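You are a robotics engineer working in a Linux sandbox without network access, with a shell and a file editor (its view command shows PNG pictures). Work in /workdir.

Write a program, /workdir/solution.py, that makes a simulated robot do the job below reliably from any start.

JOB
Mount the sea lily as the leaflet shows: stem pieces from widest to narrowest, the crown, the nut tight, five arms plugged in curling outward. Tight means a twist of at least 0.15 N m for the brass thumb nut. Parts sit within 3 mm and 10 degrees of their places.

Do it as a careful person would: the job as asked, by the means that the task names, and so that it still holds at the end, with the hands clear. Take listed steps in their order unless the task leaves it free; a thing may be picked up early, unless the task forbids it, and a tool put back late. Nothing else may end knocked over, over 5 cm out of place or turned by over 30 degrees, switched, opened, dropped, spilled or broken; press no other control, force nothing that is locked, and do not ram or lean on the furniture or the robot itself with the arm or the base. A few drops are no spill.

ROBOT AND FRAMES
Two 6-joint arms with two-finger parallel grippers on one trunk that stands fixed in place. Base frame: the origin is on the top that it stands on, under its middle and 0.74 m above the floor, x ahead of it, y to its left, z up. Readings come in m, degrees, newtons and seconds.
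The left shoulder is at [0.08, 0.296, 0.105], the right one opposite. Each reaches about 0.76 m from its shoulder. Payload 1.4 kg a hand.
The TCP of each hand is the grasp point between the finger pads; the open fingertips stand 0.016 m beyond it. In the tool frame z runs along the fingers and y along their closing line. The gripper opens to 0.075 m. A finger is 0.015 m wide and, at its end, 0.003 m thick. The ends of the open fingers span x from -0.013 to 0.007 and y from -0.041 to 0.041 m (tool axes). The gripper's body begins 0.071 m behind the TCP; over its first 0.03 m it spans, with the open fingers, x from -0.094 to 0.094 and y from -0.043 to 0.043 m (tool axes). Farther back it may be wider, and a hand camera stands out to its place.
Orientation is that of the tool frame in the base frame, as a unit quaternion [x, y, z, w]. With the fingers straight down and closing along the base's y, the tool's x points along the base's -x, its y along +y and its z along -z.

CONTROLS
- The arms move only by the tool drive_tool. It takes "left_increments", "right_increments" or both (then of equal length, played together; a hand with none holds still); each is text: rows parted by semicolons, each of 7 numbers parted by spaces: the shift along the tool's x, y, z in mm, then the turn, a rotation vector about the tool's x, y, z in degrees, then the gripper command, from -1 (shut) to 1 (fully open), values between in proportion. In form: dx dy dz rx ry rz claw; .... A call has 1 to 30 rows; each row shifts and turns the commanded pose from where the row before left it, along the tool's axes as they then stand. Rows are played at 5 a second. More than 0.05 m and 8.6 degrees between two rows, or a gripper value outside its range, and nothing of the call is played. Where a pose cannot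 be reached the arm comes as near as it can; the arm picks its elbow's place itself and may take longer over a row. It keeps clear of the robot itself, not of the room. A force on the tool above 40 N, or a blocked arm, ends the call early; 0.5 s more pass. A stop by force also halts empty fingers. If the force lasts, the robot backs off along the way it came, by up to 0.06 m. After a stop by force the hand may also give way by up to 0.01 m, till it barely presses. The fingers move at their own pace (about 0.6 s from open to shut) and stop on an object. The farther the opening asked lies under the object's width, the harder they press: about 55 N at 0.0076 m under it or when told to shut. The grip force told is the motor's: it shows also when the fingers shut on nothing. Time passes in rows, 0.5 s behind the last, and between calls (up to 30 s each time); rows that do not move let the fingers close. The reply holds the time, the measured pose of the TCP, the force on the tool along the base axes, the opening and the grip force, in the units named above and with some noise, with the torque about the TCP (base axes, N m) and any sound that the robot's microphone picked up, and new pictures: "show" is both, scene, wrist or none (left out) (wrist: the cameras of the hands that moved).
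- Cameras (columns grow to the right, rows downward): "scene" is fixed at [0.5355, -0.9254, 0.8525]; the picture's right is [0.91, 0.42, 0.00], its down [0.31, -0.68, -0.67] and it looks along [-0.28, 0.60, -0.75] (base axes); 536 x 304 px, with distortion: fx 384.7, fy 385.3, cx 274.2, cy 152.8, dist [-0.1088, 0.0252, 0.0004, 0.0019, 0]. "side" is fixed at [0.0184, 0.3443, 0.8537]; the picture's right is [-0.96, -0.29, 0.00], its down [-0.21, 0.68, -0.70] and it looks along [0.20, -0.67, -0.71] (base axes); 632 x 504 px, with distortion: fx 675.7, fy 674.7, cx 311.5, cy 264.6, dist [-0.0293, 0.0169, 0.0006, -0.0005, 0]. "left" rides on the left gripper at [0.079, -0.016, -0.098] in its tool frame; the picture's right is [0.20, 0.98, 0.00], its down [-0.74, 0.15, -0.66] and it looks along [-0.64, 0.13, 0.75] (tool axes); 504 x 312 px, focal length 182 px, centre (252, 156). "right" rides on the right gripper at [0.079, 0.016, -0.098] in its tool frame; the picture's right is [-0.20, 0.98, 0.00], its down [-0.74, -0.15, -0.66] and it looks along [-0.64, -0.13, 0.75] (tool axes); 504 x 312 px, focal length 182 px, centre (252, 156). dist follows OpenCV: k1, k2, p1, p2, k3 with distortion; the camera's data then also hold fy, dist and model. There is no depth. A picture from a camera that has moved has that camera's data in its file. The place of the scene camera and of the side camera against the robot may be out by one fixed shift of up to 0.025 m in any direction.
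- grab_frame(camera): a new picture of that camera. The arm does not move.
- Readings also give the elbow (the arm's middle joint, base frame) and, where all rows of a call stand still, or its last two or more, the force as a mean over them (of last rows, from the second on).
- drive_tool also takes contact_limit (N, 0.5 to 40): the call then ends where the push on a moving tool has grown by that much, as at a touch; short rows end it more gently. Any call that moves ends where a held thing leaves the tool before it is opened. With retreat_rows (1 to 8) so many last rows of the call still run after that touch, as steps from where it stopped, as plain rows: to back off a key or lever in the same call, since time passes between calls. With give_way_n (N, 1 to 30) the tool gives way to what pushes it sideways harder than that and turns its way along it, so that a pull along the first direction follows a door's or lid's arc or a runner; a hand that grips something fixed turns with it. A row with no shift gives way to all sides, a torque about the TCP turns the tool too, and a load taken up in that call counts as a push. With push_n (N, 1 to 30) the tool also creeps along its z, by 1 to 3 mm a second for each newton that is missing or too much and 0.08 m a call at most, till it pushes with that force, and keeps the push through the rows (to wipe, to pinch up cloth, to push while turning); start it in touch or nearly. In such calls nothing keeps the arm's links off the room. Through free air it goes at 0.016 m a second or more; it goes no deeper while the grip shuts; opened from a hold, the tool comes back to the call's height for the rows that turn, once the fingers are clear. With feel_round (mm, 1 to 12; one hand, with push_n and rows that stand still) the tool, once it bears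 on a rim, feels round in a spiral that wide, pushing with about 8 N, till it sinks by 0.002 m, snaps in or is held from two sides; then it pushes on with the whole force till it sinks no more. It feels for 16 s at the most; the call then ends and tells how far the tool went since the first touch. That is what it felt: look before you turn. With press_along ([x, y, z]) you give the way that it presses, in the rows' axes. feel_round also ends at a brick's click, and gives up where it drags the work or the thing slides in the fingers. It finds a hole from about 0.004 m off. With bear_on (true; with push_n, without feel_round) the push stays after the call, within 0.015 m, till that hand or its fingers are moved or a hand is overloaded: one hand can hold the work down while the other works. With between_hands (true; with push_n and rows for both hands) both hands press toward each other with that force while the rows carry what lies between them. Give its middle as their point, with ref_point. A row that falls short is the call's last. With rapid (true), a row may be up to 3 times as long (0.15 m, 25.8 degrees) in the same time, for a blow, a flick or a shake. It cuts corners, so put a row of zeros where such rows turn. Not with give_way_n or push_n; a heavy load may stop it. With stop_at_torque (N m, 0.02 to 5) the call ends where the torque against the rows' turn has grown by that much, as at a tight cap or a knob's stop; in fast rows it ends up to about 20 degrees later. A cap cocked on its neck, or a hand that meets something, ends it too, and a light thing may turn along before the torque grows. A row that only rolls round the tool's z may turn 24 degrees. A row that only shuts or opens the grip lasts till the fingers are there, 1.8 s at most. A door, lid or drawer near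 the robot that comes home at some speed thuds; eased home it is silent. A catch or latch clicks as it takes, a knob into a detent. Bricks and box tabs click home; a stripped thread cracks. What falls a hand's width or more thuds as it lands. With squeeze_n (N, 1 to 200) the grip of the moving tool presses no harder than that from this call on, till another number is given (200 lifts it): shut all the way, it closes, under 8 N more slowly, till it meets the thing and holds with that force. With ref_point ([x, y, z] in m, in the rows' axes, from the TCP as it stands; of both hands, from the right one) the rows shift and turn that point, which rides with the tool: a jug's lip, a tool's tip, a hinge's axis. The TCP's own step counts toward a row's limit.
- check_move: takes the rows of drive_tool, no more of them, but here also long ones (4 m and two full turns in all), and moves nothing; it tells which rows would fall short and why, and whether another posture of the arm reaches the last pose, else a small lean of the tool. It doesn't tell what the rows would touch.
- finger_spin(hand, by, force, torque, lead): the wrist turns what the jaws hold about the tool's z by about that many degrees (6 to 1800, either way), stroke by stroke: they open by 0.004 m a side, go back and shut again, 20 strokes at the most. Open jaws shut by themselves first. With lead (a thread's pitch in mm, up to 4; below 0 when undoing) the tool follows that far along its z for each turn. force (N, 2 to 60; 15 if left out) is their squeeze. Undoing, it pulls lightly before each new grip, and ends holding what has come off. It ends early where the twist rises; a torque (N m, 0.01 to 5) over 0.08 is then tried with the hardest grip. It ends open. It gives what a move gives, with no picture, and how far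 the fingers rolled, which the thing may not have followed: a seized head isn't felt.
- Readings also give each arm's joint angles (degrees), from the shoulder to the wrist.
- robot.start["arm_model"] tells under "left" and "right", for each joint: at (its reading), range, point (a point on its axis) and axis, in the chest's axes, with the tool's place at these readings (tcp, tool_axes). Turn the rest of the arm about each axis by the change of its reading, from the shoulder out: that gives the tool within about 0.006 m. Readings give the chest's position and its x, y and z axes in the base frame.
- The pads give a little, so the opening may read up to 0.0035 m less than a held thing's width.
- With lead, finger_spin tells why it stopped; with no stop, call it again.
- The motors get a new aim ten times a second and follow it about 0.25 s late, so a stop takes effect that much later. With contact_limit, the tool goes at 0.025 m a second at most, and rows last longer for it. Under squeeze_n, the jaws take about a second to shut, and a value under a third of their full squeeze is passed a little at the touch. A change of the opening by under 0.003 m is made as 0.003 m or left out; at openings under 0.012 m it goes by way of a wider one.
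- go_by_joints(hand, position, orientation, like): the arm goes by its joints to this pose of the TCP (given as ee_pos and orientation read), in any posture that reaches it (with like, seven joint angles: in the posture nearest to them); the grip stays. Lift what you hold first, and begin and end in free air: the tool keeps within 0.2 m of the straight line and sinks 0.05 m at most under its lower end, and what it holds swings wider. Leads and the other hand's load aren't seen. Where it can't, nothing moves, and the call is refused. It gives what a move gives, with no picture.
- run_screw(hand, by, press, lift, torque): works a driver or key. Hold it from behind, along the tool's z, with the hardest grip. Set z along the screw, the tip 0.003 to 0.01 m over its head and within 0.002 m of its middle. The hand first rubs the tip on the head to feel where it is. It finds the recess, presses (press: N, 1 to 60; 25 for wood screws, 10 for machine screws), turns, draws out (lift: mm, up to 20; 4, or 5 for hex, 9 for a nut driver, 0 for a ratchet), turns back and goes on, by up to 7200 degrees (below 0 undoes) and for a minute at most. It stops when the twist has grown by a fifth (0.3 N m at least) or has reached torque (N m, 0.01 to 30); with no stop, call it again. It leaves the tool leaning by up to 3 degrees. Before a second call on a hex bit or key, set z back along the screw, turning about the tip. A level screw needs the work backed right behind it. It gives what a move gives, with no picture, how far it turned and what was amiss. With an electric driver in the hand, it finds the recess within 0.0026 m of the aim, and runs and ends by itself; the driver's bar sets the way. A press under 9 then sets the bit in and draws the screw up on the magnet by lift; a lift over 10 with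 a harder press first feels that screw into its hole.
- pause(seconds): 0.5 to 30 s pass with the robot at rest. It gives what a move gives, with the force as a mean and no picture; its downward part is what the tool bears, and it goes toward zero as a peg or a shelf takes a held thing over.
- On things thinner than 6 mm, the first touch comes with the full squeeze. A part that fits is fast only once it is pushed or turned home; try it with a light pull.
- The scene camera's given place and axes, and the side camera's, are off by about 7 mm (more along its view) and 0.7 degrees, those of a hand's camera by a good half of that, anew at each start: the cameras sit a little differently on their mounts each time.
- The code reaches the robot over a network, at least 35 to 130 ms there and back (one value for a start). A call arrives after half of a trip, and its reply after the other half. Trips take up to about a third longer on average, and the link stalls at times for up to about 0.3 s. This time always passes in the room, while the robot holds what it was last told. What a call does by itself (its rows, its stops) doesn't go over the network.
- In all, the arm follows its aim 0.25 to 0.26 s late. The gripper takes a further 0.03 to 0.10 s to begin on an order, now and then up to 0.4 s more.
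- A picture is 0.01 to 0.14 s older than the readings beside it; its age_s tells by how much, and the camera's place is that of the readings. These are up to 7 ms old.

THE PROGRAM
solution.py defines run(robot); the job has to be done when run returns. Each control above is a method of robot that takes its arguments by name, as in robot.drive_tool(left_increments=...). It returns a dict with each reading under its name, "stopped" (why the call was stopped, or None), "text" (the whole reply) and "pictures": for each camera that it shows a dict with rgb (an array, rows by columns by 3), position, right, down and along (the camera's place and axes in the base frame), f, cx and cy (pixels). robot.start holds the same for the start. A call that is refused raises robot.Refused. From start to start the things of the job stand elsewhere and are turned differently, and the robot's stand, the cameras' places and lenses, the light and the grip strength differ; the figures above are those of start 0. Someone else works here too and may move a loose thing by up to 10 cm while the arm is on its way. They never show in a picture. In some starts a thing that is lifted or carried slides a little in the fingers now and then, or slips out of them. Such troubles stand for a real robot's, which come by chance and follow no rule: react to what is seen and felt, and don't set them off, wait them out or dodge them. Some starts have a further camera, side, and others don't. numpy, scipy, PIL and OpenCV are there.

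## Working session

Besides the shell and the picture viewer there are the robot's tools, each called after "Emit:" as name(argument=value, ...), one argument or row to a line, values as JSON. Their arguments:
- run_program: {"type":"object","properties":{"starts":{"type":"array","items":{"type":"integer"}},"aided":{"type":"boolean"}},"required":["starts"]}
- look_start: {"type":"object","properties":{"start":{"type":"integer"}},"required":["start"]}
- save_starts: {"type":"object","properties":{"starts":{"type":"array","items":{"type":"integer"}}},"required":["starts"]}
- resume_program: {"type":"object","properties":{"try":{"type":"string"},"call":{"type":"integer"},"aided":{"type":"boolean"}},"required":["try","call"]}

Start 0 reads:
time: 0.0
left_ee_pos: [0.3003, 0.2431, 0.1221]
left_orientation: [-0.001, 1.0, -0.001, -0.004]
left_ft_force: [-0.7, -0.6, 0.2]
left_wrist_torque: [0.0, -0.01, 0.02]
left_width: 0.0749
left_grasp_force: 0.0
left_joint angles: [11.2, 4.3, 0.0, 100.9, 75.3, 89.9, 11.4]
left_elbow: [0.099, 0.2919, 0.3679]
right_ee_pos: [0.1883, -0.6312, 0.1204]
right_orientation: [0.003, 1.0, -0.012, 0.0]
right_ft_force: [-0.7, 0.0, -0.3]
right_wrist_torque: [0.0, 0.04, -0.02]
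right_width: 0.0749
right_grasp_force: 0.1
right_joint angles: [-62.2, 21.4, 0.0, 80.2, 77.2, 90.6, -62.0]
right_elbow: [0.1141, -0.4029, 0.351]
chest position: [0.0001, 0.0001, 0.105]
chest axes: [[1.0, 0.0, 0.0], [0.0, 1.0, 0.0], [0.0, 0.0, 1.0]]
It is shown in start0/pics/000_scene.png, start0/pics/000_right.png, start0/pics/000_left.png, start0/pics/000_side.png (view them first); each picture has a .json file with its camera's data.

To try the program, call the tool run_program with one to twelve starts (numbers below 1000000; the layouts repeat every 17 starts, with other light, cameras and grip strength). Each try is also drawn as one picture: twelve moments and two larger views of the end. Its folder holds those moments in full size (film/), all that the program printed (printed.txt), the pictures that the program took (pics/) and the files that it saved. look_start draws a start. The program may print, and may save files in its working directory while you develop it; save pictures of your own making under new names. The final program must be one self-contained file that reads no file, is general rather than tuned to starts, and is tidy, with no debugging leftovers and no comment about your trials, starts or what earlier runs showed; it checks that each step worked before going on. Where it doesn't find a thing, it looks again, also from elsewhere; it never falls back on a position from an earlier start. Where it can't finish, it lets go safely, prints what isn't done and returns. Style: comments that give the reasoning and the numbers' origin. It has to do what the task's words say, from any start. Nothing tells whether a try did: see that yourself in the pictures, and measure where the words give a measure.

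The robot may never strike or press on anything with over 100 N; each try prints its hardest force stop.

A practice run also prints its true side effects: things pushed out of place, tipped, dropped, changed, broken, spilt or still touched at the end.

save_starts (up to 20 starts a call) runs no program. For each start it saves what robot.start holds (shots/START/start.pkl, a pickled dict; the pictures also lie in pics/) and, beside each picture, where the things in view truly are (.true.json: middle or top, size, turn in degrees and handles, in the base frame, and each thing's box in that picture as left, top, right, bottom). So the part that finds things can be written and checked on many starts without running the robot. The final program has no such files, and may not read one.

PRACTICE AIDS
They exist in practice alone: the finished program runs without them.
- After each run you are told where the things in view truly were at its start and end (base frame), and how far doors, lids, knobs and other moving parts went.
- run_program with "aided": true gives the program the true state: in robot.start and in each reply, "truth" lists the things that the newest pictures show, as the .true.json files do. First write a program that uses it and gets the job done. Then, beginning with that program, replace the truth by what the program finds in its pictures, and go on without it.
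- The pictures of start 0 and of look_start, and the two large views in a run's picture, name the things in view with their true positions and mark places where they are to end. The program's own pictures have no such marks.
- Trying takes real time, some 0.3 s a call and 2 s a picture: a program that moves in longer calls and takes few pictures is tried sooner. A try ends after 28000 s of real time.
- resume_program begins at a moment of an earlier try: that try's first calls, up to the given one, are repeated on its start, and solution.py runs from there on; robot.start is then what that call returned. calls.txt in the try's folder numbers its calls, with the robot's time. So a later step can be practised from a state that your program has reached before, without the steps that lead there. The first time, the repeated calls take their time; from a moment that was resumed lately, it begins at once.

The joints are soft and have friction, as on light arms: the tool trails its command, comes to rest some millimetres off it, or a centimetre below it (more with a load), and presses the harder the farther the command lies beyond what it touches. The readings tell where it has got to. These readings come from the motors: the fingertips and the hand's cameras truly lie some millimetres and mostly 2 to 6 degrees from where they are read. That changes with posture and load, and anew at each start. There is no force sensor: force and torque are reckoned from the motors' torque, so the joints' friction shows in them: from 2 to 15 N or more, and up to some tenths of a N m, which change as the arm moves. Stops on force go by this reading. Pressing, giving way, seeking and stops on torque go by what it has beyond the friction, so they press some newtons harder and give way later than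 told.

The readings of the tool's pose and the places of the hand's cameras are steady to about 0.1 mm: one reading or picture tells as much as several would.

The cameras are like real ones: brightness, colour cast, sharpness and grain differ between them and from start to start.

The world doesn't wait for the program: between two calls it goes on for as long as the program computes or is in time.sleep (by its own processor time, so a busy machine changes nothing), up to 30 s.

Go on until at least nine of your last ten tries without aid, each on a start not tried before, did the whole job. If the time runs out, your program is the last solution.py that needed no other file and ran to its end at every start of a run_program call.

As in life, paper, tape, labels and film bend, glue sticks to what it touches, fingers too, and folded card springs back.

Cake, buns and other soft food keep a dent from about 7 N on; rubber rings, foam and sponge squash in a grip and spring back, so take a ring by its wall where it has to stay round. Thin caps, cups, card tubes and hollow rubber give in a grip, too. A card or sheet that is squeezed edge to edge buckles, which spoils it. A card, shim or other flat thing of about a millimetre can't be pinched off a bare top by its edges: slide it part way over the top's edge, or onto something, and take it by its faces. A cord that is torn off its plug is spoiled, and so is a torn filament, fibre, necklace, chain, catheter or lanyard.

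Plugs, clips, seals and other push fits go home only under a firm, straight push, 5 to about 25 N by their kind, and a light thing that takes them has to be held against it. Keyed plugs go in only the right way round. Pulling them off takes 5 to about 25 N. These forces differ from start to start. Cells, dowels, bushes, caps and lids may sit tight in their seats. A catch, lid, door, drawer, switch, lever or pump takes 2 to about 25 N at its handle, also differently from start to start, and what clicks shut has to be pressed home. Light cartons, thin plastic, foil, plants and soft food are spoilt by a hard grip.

```bash
cd /workdir; ls -laR . | head -50; cat start0/pics/*.json; nproc; free -g; python3 -V; python3 -c "import cv2, scipy, numpy; print(cv2.__version__, scipy.__version__, numpy.__version__)"; pip list 2>/dev/null
```

```text
.:
total 16
drwxr-xr-x  4 agent agent 4096 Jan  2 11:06 .
drwxr-xr-x 22 root  root  4096 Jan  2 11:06 ..
drwxr-xr-x  2 agent agent 4096 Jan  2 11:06 pics
drwxr-xr-x  3 agent agent 4096 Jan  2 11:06 start0

./pics:
total 8
drwxr-xr-x 2 agent agent 4096 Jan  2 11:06 .
drwxr-xr-x 4 agent agent 4096 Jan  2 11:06 ..

./start0:
total 12
drwxr-xr-x 3 agent agent 4096 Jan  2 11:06 .
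drwxr-xr-x 4 agent agent 4096 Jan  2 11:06 ..
drwxr-xr-x 2 agent agent 4096 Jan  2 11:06 pics

./start0/pics:
total 1188
drwxr-xr-x 2 agent agent   4096 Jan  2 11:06 .
drwxr-xr-x 3 agent agent   4096 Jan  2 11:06 ..
-rw-r--r-- 1 agent agent    195 Jan  1  1970 000_left.json
-rw-r--r-- 1 agent agent 163730 Jan  1  1970 000_left.png
-rw-r--r-- 1 agent agent    199 Jan  1  1970 000_right.json
-rw-r--r-- 1 agent agent 236140 Jan  1  1970 000_right.png
-rw-r--r-- 1 agent agent    276 Jan  1  1970 000_scene.json
-rw-r--r-- 1 agent agent 239809 Jan  1  1970 000_scene.png
-rw-r--r-- 1 agent agent    277 Jan  1  1970 000_side.json
-rw-r--r-- 1 agent agent 546874 Jan  1  1970 000_side.png
{"position": [0.2231, 0.2264, 0.2212], "right": [-0.2059, 0.9786, 0.0016], "down": [0.7438, 0.1554, 0.65], "along": [0.6359, 0.135, -0.7599], "f": 182.1, "cx": 252.0, "cy": 156.0, "age_s": 0.037}{"position": [0.1091, -0.6133, 0.2179], "right": [0.207, 0.9781, -0.0229], "down": [0.7382, -0.1407, 0.6598], "along": [0.642, -0.1535, -0.7512], "f": 182.1, "cx": 252.0, "cy": 156.0, "age_s": 0.035}{"position": [0.5355, -0.9254, 0.8525], "right": [0.9069, 0.4213, 0.0], "down": [0.3145, -0.6772, -0.6652], "along": [-0.2802, 0.6033, -0.7467], "f": 384.7, "cx": 274.2, "cy": 152.8, "fy": 385.3, "dist": [-0.1088, 0.0252, 0.0004, 0.0019, 0], "model": "radial", "age_s": 0.024}{"position": [0.0184, 0.3443, 0.8537], "right": [-0.9567, -0.2912, 0.0], "down": [-0.2069, 0.6799, -0.7035], "along": [0.2049, -0.6731, -0.7106], "f": 675.7, "cx": 311.5, "cy": 264.6, "fy": 674.7, "dist": [-0.0293, 0.0169, 0.0006, -0.0005, 0], "model": "radial", "age_s": 0.05}2
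               total        used        free      shared  buff/cache   available
Mem:               3           0           3           0           0           3
Swap:              0           0           0
Python 3.13.15
4.12.0 1.16.1 2.3.5
```

View /workdir/start0/pics/000_scene.png

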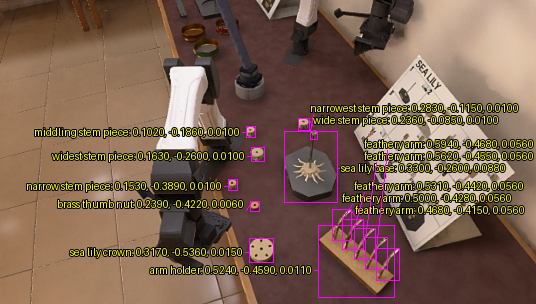

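View /workdir/start0/pics/000_side.png

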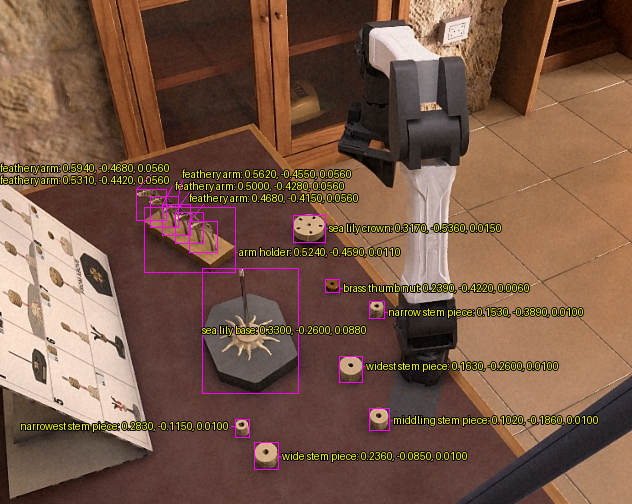

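View /workdir/start0/pics/000_left.png

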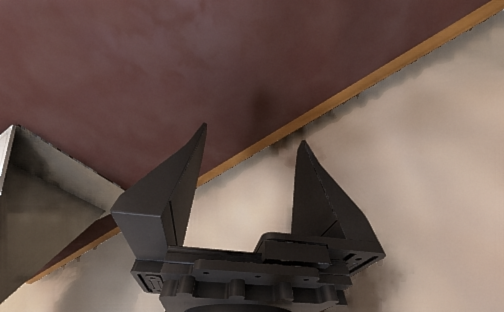

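View /workdir/start0/pics/000_right.png

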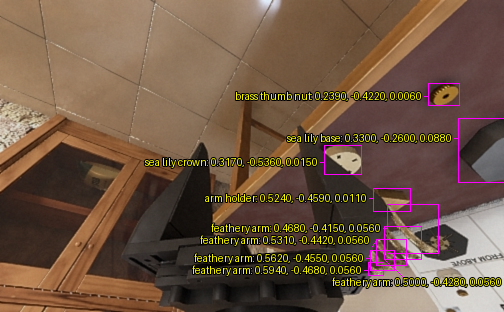

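Emit:
save_starts(
  starts=[0,1,2,3,4,5,6,7,8,9,10,11,12,13,14,15,16],
)

```text
shots/0: start.pkl, pics/000_scene.true.json, pics/000_right.true.json, pics/000_left.true.json, pics/000_side.true.json
shots/1: start.pkl, pics/000_scene.true.json, pics/000_right.true.json, pics/000_left.true.json, pics/000_side.true.json
shots/2: start.pkl, pics/000_scene.true.json, pics/000_right.true.json, pics/000_left.true.json, pics/000_side.true.json
shots/3: start.pkl, pics/000_scene.true.json, pics/000_right.true.json, pics/000_left.true.json, pics/000_side.true.json
shots/4: start.pkl, pics/000_scene.true.json, pics/000_right.true.json, pics/000_left.true.json, pics/000_side.true.json
shots/5: start.pkl, pics/000_scene.true.json, pics/000_right.true.json, pics/000_left.true.json, pics/000_side.true.json
shots/6: start.pkl, pics/000_scene.true.json, pics/000_right.true.json, pics/000_left.true.json, pics/000_side.true.json
shots/7: start.pkl, pics/000_scene.true.json, pics/000_right.true.json, pics/000_left.true.json, pics/000_side.true.json
shots/8: start.pkl, pics/000_scene.true.json, pics/000_right.true.json, pics/000_left.true.json, pics/000_side.true.json
shots/9: start.pkl, pics/000_scene.true.json, pics/000_right.true.json, pics/000_left.true.json, pics/000_side.true.json
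shots/10: start.pkl, pics/000_scene.true.json, pics/000_right.true.json, pics/000_left.true.json, pics/000_side.true.json
shots/11: start.pkl, pics/000_scene.true.json, pics/000_right.true.json, pics/000_left.true.json, pics/000_side.true.json
shots/12: start.pkl, pics/000_scene.true.json, pics/000_right.true.json, pics/000_left.true.json, pics/000_side.true.json
shots/13: start.pkl, pics/000_scene.true.json, pics/000_right.true.json, pics/000_left.true.json, pics/000_side.true.json
shots/14: start.pkl, pics/000_scene.true.json, pics/000_right.true.json, pics/000_left.true.json, pics/000_side.true.json
shots/15: start.pkl, pics/000_scene.true.json, pics/000_right.true.json, pics/000_left.true.json, pics/000_side.true.json
shots/16: start.pkl, pics/000_scene.true.json, pics/000_right.true.json, pics/000_left.true.json, pics/000_side.true.json
```

```bash
cd /workdir; ls -R shots/0; cat shots/0/pics/000_scene.true.json; echo; python3 -c "
import pickle
d=pickle.load(open('shots/0/start.pkl','rb'))
for k,v in d.items():
    if k=='pictures':
        for c,p in v.items(): print(c,{a:(b if a!='rgb' else b.shape) for a,b in p.items()})
    else: print(k,':',v)
"
```

```text
shots/0:
pics
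start.pkl

shots/0/pics:
000_left.json
000_left.png
000_left.true.json
000_right.json
000_right.png
000_right.true.json
000_scene.json
000_scene.png
000_scene.true.json
000_side.json
000_side.png
000_side.true.json
{"time_s": 0.0, "things": [{"name": "sea lily base", "centre": [0.33, -0.26, 0.088], "size": [0.176, 0.13, 0.176], "yaw": -54.0, "tilt": 0, "foot_top_z": [0.0, 0.176], "box": [284, 131, 337, 202]}, {"name": "widest stem piece", "centre": [0.163, -0.26, 0.01], "size": [0.036, 0.034, 0.02], "yaw": -56.0, "tilt": 0, "foot_top_z": [0.0, 0.02], "box": [251, 147, 264, 161]}, {"name": "wide stem piece", "centre": [0.236, -0.085, 0.01], "size": [0.031, 0.03, 0.02], "yaw": -50.0, "tilt": 0, "foot_top_z": [0.0, 0.02], "box": [298, 118, 309, 130]}, {"name": "middling stem piece", "centre": [0.102, -0.186, 0.01], "size": [0.027, 0.025, 0.02], "yaw": -78.0, "tilt": 0, "foot_top_z": [0.0, 0.02], "box": [246, 126, 255, 137]}, {"name": "narrow stem piece", "centre": [0.153, -0.389, 0.01], "size": [0.022, 0.021, 0.02], "yaw": -59.0, "tilt": 0, "foot_top_z": [0.0, 0.02], "box": [228, 179, 237, 190]}, {"name": "narrowest stem piece", "centre": [0.283, -0.115, 0.01], "size": [0.018, 0.017, 0.02], "yaw": -17.0, "tilt": 0, "foot_top_z": [0.0, 0.02], "box": [310, 131, 317, 139]}, {"name": "sea lily crown", "centre": [0.317, -0.536, 0.015], "size": [0.058, 0.058, 0.03], "yaw": -9.0, "tilt": 0, "foot_top_z": [0.0, 0.03], "box": [249, 238, 273, 262]}, {"name": "feathery arm", "centre": [0.468, -0.415, 0.056], "size": [0.044, 0.009, 0.096], "yaw": 67.0, "tilt": 2, "foot_top_z": [0.008, 0.105], "box": [332, 209, 351, 240]}, {"name": "feathery arm", "centre": [0.5, -0.428, 0.056], "size": [0.044, 0.009, 0.096], "yaw": 67.0, "tilt": 2, "foot_top_z": [0.008, 0.105], "box": [342, 219, 363, 249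]}, {"name": "feathery arm", "centre": [0.531, -0.442, 0.056], "size": [0.044, 0.009, 0.096], "yaw": 67.0, "tilt": 2, "foot_top_z": [0.008, 0.105], "box": [354, 228, 375, 259]}, {"name": "feathery arm", "centre": [0.562, -0.455, 0.056], "size": [0.044, 0.009, 0.096], "yaw": 67.0, "tilt": 2, "foot_top_z": [0.008, 0.105], "box": [365, 237, 387, 269]}, {"name": "feathery arm", "centre": [0.594, -0.468, 0.056], "size": [0.044, 0.009, 0.096], "yaw": 67.0, "tilt": 2, "foot_top_z": [0.008, 0.105], "box": [376, 248, 399, 280]}, {"name": "brass thumb nut", "centre": [0.239, -0.422, 0.006], "size": [0.024, 0.024, 0.012], "yaw": -122.0, "tilt": 0, "foot_top_z": [0.0, 0.012], "box": [250, 201, 259, 211]}, {"name": "arm holder", "centre": [0.524, -0.459, 0.011], "size": [0.18, 0.06, 0.021], "yaw": -23.0, "tilt": 0, "foot_top_z": [0.0, 0.021], "box": [318, 225, 394, 297]}]}
stopped : None
text : time: 0.0
left_ee_pos: [0.3003, 0.2431, 0.1221]
left_orientation: [-0.001, 1.0, -0.001, -0.004]
left_ft_force: [-0.7, -0.6, 0.2]
left_wrist_torque: [0.0, -0.01, 0.02]
left_width: 0.0749
left_grasp_force: 0.0
left_joint angles: [11.2, 4.3, 0.0, 100.9, 75.3, 89.9, 11.4]
left_elbow: [0.099, 0.2919, 0.3679]
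right_ee_pos: [0.1883, -0.6312, 0.1204]
right_orientation: [0.003, 1.0, -0.012, 0.0]
right_ft_force: [-0.7, 0.0, -0.3]
right_wrist_torque: [0.0, 0.04, -0.02]
right_width: 0.0749
right_grasp_force: 0.1
right_joint angles: [-62.2, 21.4, 0.0, 80.2, 77.2, 90.6, -62.0]
right_elbow: [0.1141, -0.4029, 0.351]
chest position: [0.0001, 0.0001, 0.105]
chest axes: [[1.0, 0.0, 0.0], [0.0, 1.0, 0.0], [0.0, 0.0, 1.0]]
time : 0.0
left_ee_pos : [0.3003, 0.2431, 0.1221]
left_orientation : [-0.001, 1.0, -0.001, -0.004]
left_ft_force : [-0.7, -0.6, 0.2]
left_wrist_torque : [0.0, -0.01, 0.02]
left_width : 0.0749
left_grasp_force : 0.0
left_joint angles : [11.2, 4.3, 0.0, 100.9, 75.3, 89.9, 11.4]
left_elbow : [0.099, 0.2919, 0.3679]
right_ee_pos : [0.1883, -0.6312, 0.1204]
right_orientation : [0.003, 1.0, -0.012, 0.0]
right_ft_force : [-0.7, 0.0, -0.3]
right_wrist_torque : [0.0, 0.04, -0.02]
right_width : 0.0749
right_grasp_force : 0.1
right_joint angles : [-62.2, 21.4, 0.0, 80.2, 77.2, 90.6, -62.0]
right_elbow : [0.1141, -0.4029, 0.351]
chest position : [0.0001, 0.0001, 0.105]
chest axes : [[1.0, 0.0, 0.0], [0.0, 1.0, 0.0], [0.0, 0.0, 1.0]]
scene {'position': array([ 0.5355, -0.9254,  0.8525]), 'right': array([0.9069, 0.4213, 0.    ]), 'down': array([ 0.3145, -0.6772, -0.6652]), 'along': array([-0.2802,  0.6033, -0.7467]), 'f': 384.7, 'cx': 274.2, 'cy': 152.8, 'fy': 385.3, 'dist': array([-0.1088,  0.0252,  0.0004,  0.0019,  0.    ]), 'model': 'radial', 'age_s': 0.024, 'rgb': (304, 536, 3)}
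right {'position': array([ 0.1091, -0.6133,  0.2179]), 'right': array([ 0.207 ,  0.9781, -0.0229]), 'down': array([ 0.7382, -0.1407,  0.6598]), 'along': array([ 0.642 , -0.1535, -0.7512]), 'f': 182.1, 'cx': 252.0, 'cy': 156.0, 'age_s': 0.035, 'rgb': (312, 504, 3)}
left {'position': array([0.2231, 0.2264, 0.2212]), 'right': array([-0.2059,  0.9786,  0.0016]), 'down': array([0.7438, 0.1554, 0.65  ]), 'along': array([ 0.6359,  0.135 , -0.7599]), 'f': 182.1, 'cx': 252.0, 'cy': 156.0, 'age_s': 0.037, 'rgb': (312, 504, 3)}
side {'position': array([0.0184, 0.3443, 0.8537]), 'right': array([-0.9567, -0.2912,  0.    ]), 'down': array([-0.2069,  0.6799, -0.7035]), 'along': array([ 0.2049, -0.6731, -0.7106]), 'f': 675.7, 'cx': 311.5, 'cy': 264.6, 'fy': 674.7, 'dist': array([-0.0293,  0.0169,  0.0006, -0.0005,  0.    ]), 'model': 'radial', 'age_s': 0.05, 'rgb': (504, 632, 3)}
arm_model : {'left': {'at': [11.23, 4.26, 0.0, 100.92, 75.27, 89.86, 11.37], 'range': [[-148.0, 173.0], [-88.0, 118.0], [0.0, 0.0], [2.0, 175.0], [-88.0, 88.0], [2.0, 178.0], [-118.0, 118.0]], 'point': [[0.06, 0.3, -0.0409], [0.0796, 0.2961, 0.0], [0.0796, 0.2961, 0.0], [0.0988, 0.2923, 0.2633], [0.3462, 0.2432, 0.2571], [0.3843, 0.2356, 0.1828], [0.3453, 0.2433, 0.1478]], 'axis': [[0.0, 0.0, -1.0], [0.1947, 0.9809, 0.0], [0.0, 0.0, 0.0], [0.1947, 0.9809, 0.0], [0.1947, 0.9809, 0.0], [0.9808, -0.1947, -0.0078], [0.0082, 0.0009, 1.0]], 'slides': [False, False, False, False, False, False, False], 'tcp': [0.3002, 0.243, 0.0171], 'tool_axes': [[-1.0, -0.0024, 0.0082], [-0.0024, 1.0, -0.0009], [-0.0082, -0.0009, -1.0]]}, 'right': {'at': [-62.24, 21.4, 0.0, 80.17, 77.2, 90.65, -61.98], 'range': [[-148.0, 173.0], [-88.0, 118.0], [0.0, 0.0], [2.0, 175.0], [-88.0, 88.0], [2.0, 178.0], [-118.0, 118.0]], 'point': [[0.06,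 -0.3, -0.0409], [0.0693, -0.3177, 0.0], [0.0693, -0.3177, 0.0], [0.1142, -0.4029, 0.2458], [0.2316, -0.626, 0.2555], [0.2507, -0.6623, 0.1824], [0.2323, -0.6282, 0.1462]], 'axis': [[0.0, 0.0, 1.0], [0.8849, 0.4658, 0.0], [0.0, 0.0, 0.0], [0.8849, 0.4658, 0.0], [0.8849, 0.4658, 0.0], [-0.4657, 0.8847, -0.0215], [0.0, -0.0243, -0.9997]], 'slides': [False, False, False, False, False, False, False], 'tcp': [0.1883, -0.6312, 0.0153], 'tool_axes': [[-1.0, 0.0046, -0.0002], [0.0046, 0.9997, -0.0243], [0.0, -0.0243, -0.9997]]}}
```

```bash
cd /workdir; cat > tools_dump.py <<'E'
import json,pickle,glob,numpy as np
for s in range(17):
    d=pickle.load(open(f'shots/{s}/start.pkl','rb'))
    things={}
    for f in glob.glob(f'shots/{s}/pics/*.true.json'):
        for t in json.load(open(f))['things']:
            things[(t['name'],tuple(t['centre']))]=t
    print('== ',s,list(d['pictures']),'L',d['left_ee_pos'],'R',d['right_ee_pos'],d['chest position'])
    for c in ('scene','side'):
        if c in d['pictures']:
            p=d['pictures'][c]; print('   ',c,p['position'],p['along'],p['f'],p['rgb'].shape)
    for k,t in things.items():
        print('     ',t['name'],t['centre'],t['size'],t['yaw'],t['tilt'])
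E
python3 tools_dump.py | head -150
python3 - <<'E'
from PIL import Image
import glob
ims=[Image.open(f'/workdir/shots/{s}/pics/000_scene.png') for s in range(17)]
print([i.size for i in ims])
W=max(i.size[0] for i in ims);H=max(i.size[1] for i in ims)
for part in range(2):
    sub=ims[part*9:part*9+9]
    M=Image.new('RGB',(W*3,H*3))
    for k,i in enumerate(sub): M.paste(i,((k%3)*W,(k//3)*H))
    M.save(f'/workdir/pics/m{part}.png')
E
```

```text
==  0 ['scene', 'right', 'left', 'side'] L [0.3003, 0.2431, 0.1221] R [0.1883, -0.6312, 0.1204] [0.0001, 0.0001, 0.105]
    scene [ 0.5355 -0.9254  0.8525] [-0.2802  0.6033 -0.7467] 384.7 (304, 536, 3)
    side [0.0184 0.3443 0.8537] [ 0.2049 -0.6731 -0.7106] 675.7 (504, 632, 3)
      sea lily base [0.33, -0.26, 0.088] [0.176, 0.13, 0.176] -54.0 0
      widest stem piece [0.163, -0.26, 0.01] [0.036, 0.034, 0.02] -56.0 0
      wide stem piece [0.236, -0.085, 0.01] [0.031, 0.03, 0.02] -50.0 0
      middling stem piece [0.102, -0.186, 0.01] [0.027, 0.025, 0.02] -78.0 0
      narrow stem piece [0.153, -0.389, 0.01] [0.022, 0.021, 0.02] -59.0 0
      narrowest stem piece [0.283, -0.115, 0.01] [0.018, 0.017, 0.02] -17.0 0
      sea lily crown [0.317, -0.536, 0.015] [0.058, 0.058, 0.03] -9.0 0
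      feathery arm [0.468, -0.415, 0.056] [0.044, 0.009, 0.096] 67.0 2
      feathery arm [0.5, -0.428, 0.056] [0.044, 0.009, 0.096] 67.0 2
      feathery arm [0.531, -0.442, 0.056] [0.044, 0.009, 0.096] 67.0 2
      feathery arm [0.562, -0.455, 0.056] [0.044, 0.009, 0.096] 67.0 2
      feathery arm [0.594, -0.468, 0.056] [0.044, 0.009, 0.096] 67.0 2
      brass thumb nut [0.239, -0.422, 0.006] [0.024, 0.024, 0.012] -122.0 0
      arm holder [0.524, -0.459, 0.011] [0.18, 0.06, 0.021] -23.0 0
==  1 ['scene', 'right', 'left', 'side'] L [0.2987, 0.2428, 0.1293] R [0.1874, -0.6287, 0.117] [-0.0001, -0.0002, 0.1051]
    scene [ 0.4559 -0.9473  0.8353] [-0.1968  0.6344 -0.7476] 384.7 (304, 536, 3)
    side [ 1.0939 -0.7653  1.0774] [-0.6186  0.2827 -0.733 ] 675.7 (504, 632, 3)
      sea lily base [0.358, -0.306, 0.088] [0.176, 0.13, 0.176] -45.0 0
      widest stem piece [0.246, -0.226, 0.01] [0.036, 0.034, 0.02] -60.0 0
      wide stem piece [0.213, -0.091, 0.01] [0.031, 0.03, 0.02] -57.0 0
      middling stem piece [0.137, -0.18, 0.01] [0.027, 0.025, 0.02] -26.0 0
      narrow stem piece [0.184, -0.149, 0.01] [0.022, 0.021, 0.02] -31.0 0
      narrowest stem piece [0.331, -0.144, 0.01] [0.018, 0.017, 0.02] -51.0 0
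      sea lily crown [0.357, -0.532, 0.015] [0.058, 0.058, 0.03] -53.0 0
      feathery arm [0.466, -0.42, 0.056] [0.044, 0.009, 0.096] 53.0 2
      feathery arm [0.493, -0.44, 0.056] [0.044, 0.009, 0.096] 53.0 2
      feathery arm [0.52, -0.46, 0.056] [0.044, 0.009, 0.096] 53.0 2
      feathery arm [0.547, -0.48, 0.056] [0.044, 0.009, 0.096] 53.0 2
      feathery arm [0.575, -0.501, 0.056] [0.044, 0.009, 0.096] 53.0 2
      brass thumb nut [0.304, -0.422, 0.006] [0.024, 0.024, 0.012] -101.0 0
      sea lily leaflet [0.49, -0.017, 0.133] [0.42, 0.193, 0.265] -41.0 0
      arm holder [0.509, -0.475, 0.011] [0.18, 0.06, 0.021] -37.0 0
==  2 ['scene', 'right', 'left', 'side'] L [0.2974, 0.2431, 0.1177] R [0.1875, -0.6306, 0.1205] [0.0001, 0.0001, 0.105]
    scene [ 0.6357 -0.9029  0.7855] [-0.4246  0.5616 -0.7102] 366.4 (304, 536, 3)
    side [-0.7366  0.0013  0.9269] [ 0.7916 -0.1893 -0.581 ] 663.9 (504, 632, 3)
      sea lily base [0.361, -0.298, 0.088] [0.176, 0.13, 0.176] -53.0 0
      widest stem piece [0.223, -0.361, 0.01] [0.036, 0.034, 0.02] -82.0 0
      wide stem piece [0.142, -0.254, 0.01] [0.031, 0.03, 0.02] -49.0 0
      middling stem piece [0.096, -0.181, 0.01] [0.027, 0.025, 0.02] -8.0 0
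      narrow stem piece [0.157, -0.388, 0.01] [0.022, 0.021, 0.02] -23.0 0
      narrowest stem piece [0.244, -0.124, 0.01] [0.018, 0.017, 0.02] -9.0 0
      sea lily crown [0.361, -0.538, 0.015] [0.058, 0.058, 0.03] -37.0 0
      feathery arm [0.438, -0.417, 0.056] [0.044, 0.009, 0.096] 47.0 2
      feathery arm [0.463, -0.44, 0.056] [0.044, 0.009, 0.096] 47.0 2
      feathery arm [0.487, -0.463, 0.056] [0.044, 0.009, 0.096] 47.0 2
      feathery arm [0.512, -0.487, 0.056] [0.044, 0.009, 0.096] 47.0 2
      feathery arm [0.537, -0.51, 0.056] [0.044, 0.009, 0.096] 47.0 2
      brass thumb nut [0.273, -0.452, 0.006] [0.024, 0.024, 0.012] -162.0 0
      arm holder [0.475, -0.477, 0.011] [0.18, 0.06, 0.021] -43.0 0
==  3 ['scene', 'right', 'left', 'side'] L [0.2997, 0.2427, 0.1268] R [0.1874, -0.6303, 0.1202] [-0.0, -0.0001, 0.1049]
    scene [ 0.6208 -1.0242  0.6943] [-0.3639  0.7096 -0.6034] 380.9 (304, 536, 3)
    side [-0.1991  0.2042  0.8263] [ 0.5447 -0.4843 -0.6847] 629.8 (504, 632, 3)
      sea lily base [0.368, -0.284, 0.088] [0.176, 0.13, 0.176] -60.0 0
      widest stem piece [0.199, -0.253, 0.01] [0.036, 0.034, 0.02] -48.0 0
      wide stem piece [0.266, -0.081, 0.01] [0.031, 0.03, 0.02] -29.0 0
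      middling stem piece [0.118, -0.127, 0.01] [0.027, 0.025, 0.02] -41.0 0
      narrow stem piece [0.211, -0.32, 0.01] [0.022, 0.021, 0.02] -9.0 0
      narrowest stem piece [0.244, -0.147, 0.01] [0.018, 0.017, 0.02] -44.0 0
      sea lily crown [0.34, -0.496, 0.015] [0.058, 0.058, 0.03] -49.0 0
      feathery arm [0.508, -0.415, 0.056] [0.044, 0.009, 0.096] 54.0 2
      feathery arm [0.535, -0.435, 0.056] [0.044, 0.009, 0.096] 54.0 2
      feathery arm [0.563, -0.456, 0.056] [0.044, 0.009, 0.096] 54.0 2
      feathery arm [0.59, -0.476, 0.056] [0.044, 0.009, 0.096] 54.0 2
      feathery arm [0.617, -0.496, 0.056] [0.044, 0.009, 0.096] 54.0 2
      brass thumb nut [0.261, -0.358, 0.006] [0.024, 0.024, 0.012] -150.0 0
      sea lily leaflet [0.511, -0.045, 0.133] [0.42, 0.193, 0.265] -40.0 0
      arm holder [0.552, -0.47, 0.011] [0.18, 0.06, 0.021] -36.0 0
==  4 ['scene', 'right', 'left', 'side'] L [0.301, 0.2425, 0.117] R [0.1877, -0.6299, 0.1199] [-0.0001, -0.0001, 0.1051]
    scene [ 0.4409 -0.8468  0.947 ] [-0.2057  0.5226 -0.8274] 366.1 (304, 536, 3)
    side [ 0.8523 -0.352   0.948 ] [-0.5996 -0.0163 -0.8001] 641.4 (504, 632, 3)
      sea lily base [0.338, -0.247, 0.088] [0.176, 0.13, 0.176] -32.0 0
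      widest stem piece [0.155, -0.276, 0.01] [0.036, 0.034, 0.02] -26.0 0
      wide stem piece [0.227, -0.093, 0.01] [0.031, 0.03, 0.02] -29.0 0
      middling stem piece [0.076, -0.125, 0.01] [0.027, 0.025, 0.02] -29.0 0
      narrow stem piece [0.24, -0.375, 0.01] [0.022, 0.021, 0.02] -26.0 0
      narrowest stem piece [0.176, -0.161, 0.01] [0.018, 0.017, 0.02] -37.0 0
      sea lily crown [0.301, -0.523, 0.015] [0.058, 0.058, 0.03] -45.0 0
      feathery arm [0.506, -0.383, 0.056] [0.044, 0.009, 0.096] 15.0 2
      feathery arm [0.515, -0.415, 0.056] [0.044, 0.009, 0.096] 15.0 2
      feathery arm [0.524, -0.448, 0.056] [0.044, 0.009, 0.096] 15.0 2
      feathery arm [0.532, -0.481, 0.056] [0.044, 0.009, 0.096] 15.0 2
      feathery arm [0.541, -0.514, 0.056] [0.044, 0.009, 0.096] 15.0 2
      brass thumb nut [0.194, -0.425, 0.006] [0.024, 0.024, 0.012] -130.0 0
      arm holder [0.506, -0.453, 0.011] [0.18, 0.06, 0.021] -75.0 0
      sea lily leaflet [0.502, -0.124, 0.133] [0.42, 0.193, 0.265] -45.0 0
==  5 ['scene', 'right', 'left', 'side'] L [0.2996, 0.2424, 0.1207] R [0.1613, -0.5402, 0.1234] [0.0001, 0.0, 0.1051]
    scene [ 0.7043 -1.0412  0.6658] [-0.3555  0.7374 -0.5744] 384.7 (304, 536, 3)
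    side [ 0.8958 -0.4901  0.9483] [-0.5093  0.0667 -0.858 ] 581.5 (504, 632, 3)
      sea lily base [0.382, -0.355, 0.088] [0.176, 0.13, 0.176] -72.0 0
      widest stem piece [0.161, -0.348, 0.01] [0.036, 0.034, 0.02] -59.0 0
      wide stem piece [0.333, -0.191, 0.01] [0.031, 0.03, 0.02] -69.0 0
      middling stem piece [0.18, -0.156, 0.01] [0.027, 0.025, 0.02] -27.0 0
      narrow stem piece [0.268, -0.468, 0.01] [0.022, 0.021, 0.02] -43.0 0
      narrowest stem piece [0.215, -0.282, 0.01] [0.018, 0.017, 0.02] -56.0 0
      sea lily crown [0.463, -0.537, 0.015] [0.058, 0.058, 0.03] -73.0 0
      feathery arm [0.591, -0.446, 0.056] [0.044, 0.009, 0.096] 75.0 2
      feathery arm [0.624, -0.455, 0.056] [0.044, 0.009, 0.096] 75.0 2
      feathery arm [0.657, -0.464, 0.056] [0.044, 0.009, 0.096] 75.0 2
      feathery arm [0.69, -0.472, 0.056] [0.044, 0.009, 0.096] 75.0 2
      feathery arm [0.723, -0.481, 0.056] [0.044, 0.009, 0.096] 75.0 2
      brass thumb nut [0.308, -0.514, 0.006] [0.024, 0.024, 0.012] -106.0 0
      clamp thumb nut [-0.113, 0.17, 0.007] [0.028, 0.028, 0.014] -135.0 0
==  6 ['scene', 'right', 'left', 'side'] L [0.2976, 0.2443, 0.1155] R [0.1881, -0.6287, 0.118] [-0.0, 0.0001, 0.105]
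    scene [ 1.0019 -0.5744  1.2276] [-0.5524  0.1875 -0.8122] 384.7 (304, 536, 3)
    side [ 0.2894 -0.8457  0.9456] [-0.0414  0.5561 -0.8301] 675.7 (504, 632, 3)
      sea lily base [0.338, -0.255, 0.088] [0.176, 0.13, 0.176] -44.0 0
      widest stem piece [0.159, -0.268, 0.01] [0.036, 0.034, 0.02] -32.0 0
      wide stem piece [0.247, -0.162, 0.01] [0.031, 0.03, 0.02] -58.0 0
      middling stem piece [0.132, -0.099, 0.01] [0.027, 0.025, 0.02] -79.0 0
      narrow stem piece [0.158, -0.357, 0.01] [0.022, 0.021, 0.02] -63.0 0
      narrowest stem piece [0.213, -0.117, 0.01] [0.018, 0.017, 0.02] -63.0 0
      sea lily crown [0.305, -0.485, 0.015] [0.058, 0.058, 0.03] -53.0 0
      feathery arm [0.486, -0.403, 0.056] [0.044, 0.009, 0.096] 22.0 2
      feathery arm [0.498, -0.434, 0.056] [0.044, 0.009, 0.096] 22.0 2
      feathery arm [0.511, -0.466, 0.056] [0.044, 0.009, 0.096] 22.0 2
      feathery arm [0.523, -0.498, 0.056] [0.044, 0.009, 0.096] 22.0 2
      feathery arm [0.536, -0.529, 0.056] [0.044, 0.009, 0.096] 22.0 2
      brass thumb nut [0.238, -0.422, 0.006] [0.024, 0.024, 0.012] -125.0 0
      arm holder [0.494, -0.473, 0.011] [0.18, 0.06, 0.021] -68.0 0
      sea lily leaflet [0.456, -0.07, 0.133] [0.42, 0.193, 0.265] -54.0 0
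==  7 ['scene', 'right', 'left', 'side'] L [0.2991, 0.2427, 0.1228] R [0.1877, -0.6306, 0.1223] [-0.0001, 0.0002, 0.105]
    scene [ 0.4768 -0.9943  0.6968] [-0.146   0.7623 -0.6306] 378.2 (304, 536, 3)
    side [ 0.9475 -0.6562  0.697 ] [-0.7069  0.3303 -0.6255] 645.1 (504, 632, 3)
      sea lily base [0.366, -0.255, 0.088] [0.176, 0.13, 0.176] -62.0 0
      widest stem piece [0.181, -0.246, 0.01] [0.036, 0.034, 0.02] -46.0 0
      wide stem piece [0.303, -0.081, 0.01] [0.031, 0.03, 0.02] -25.0 0
      middling stem piece [0.127, -0.094, 0.01] [0.027, 0.025, 0.02] -13.0 0
      narrow stem piece [0.149, -0.357, 0.01] [0.022, 0.021, 0.02] -11.0 0
      narrowest stem piece [0.199, -0.155, 0.01] [0.018, 0.017, 0.02] -62.0 0
      sea lily crown [0.411, -0.507, 0.015] [0.058, 0.058, 0.03] -32.0 0
      feathery arm [0.462, -0.396, 0.056] [0.044, 0.009, 0.096] 70.0 2
      feathery arm [0.494, -0.407, 0.056] [0.044, 0.009, 0.096] 70.0 2
      feathery arm [0.526, -0.418, 0.056] [0.044, 0.009, 0.096] 70.0 2
      feathery arm [0.558, -0.43, 0.056] [0.044, 0.009, 0.096] 70.0 2
      feathery arm [0.59, -0.441, 0.056] [0.044, 0.009, 0.096] 70.0 2
      brass thumb nut [0.326, -0.429, 0.006] [0.024, 0.024, 0.012] -161.0 0
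      arm holder [0.52, -0.436, 0.011] [0.18, 0.06, 0.021] -20.0 0
==  8 ['scene', 'right', 'left', 'side'] L [0.2993, 0.2425, 0.1274] R [0.1882, -0.63, 0.1169] [0.0001, 0.0002, 0.1049]
    scene [ 0.5551 -0.8773  0.8189] [-0.2213  0.6197 -0.753 ] 384.7 (304, 536, 3)
    side [-0.1155  0.1687  0.8855] [ 0.3929 -0.511  -0.7645] 607.5 (504, 632, 3)
      sea lily base [0.318, -0.253, 0.088] [0.176, 0.13, 0.176] -37.0 0
      widest stem piece [0.166, -0.275, 0.01] [0.036, 0.034, 0.02] -44.0 0
      wide stem piece [0.157, -0.083, 0.01] [0.031, 0.03, 0.02] -11.0 0
      middling stem piece [0.149, -0.206, 0.01] [0.027, 0.025, 0.02] -55.0 0
      narrow stem piece [0.214, -0.336, 0.01] [0.022, 0.021, 0.02] -14.0 0
      narrowest stem piece [0.195, -0.133, 0.01] [0.018, 0.017, 0.02] -29.0 0
      sea lily crown [0.381, -0.449, 0.015] [0.058, 0.058, 0.03] -52.0 0
[(536, 304), (536, 304), (536, 304), (536, 304), (536, 304), (536, 304), (536, 304), (536, 304), (536, 304), (536, 304), (536, 304), (536, 304), (536, 304), (536, 304), (536, 304), (536, 304), (536, 304)]
```

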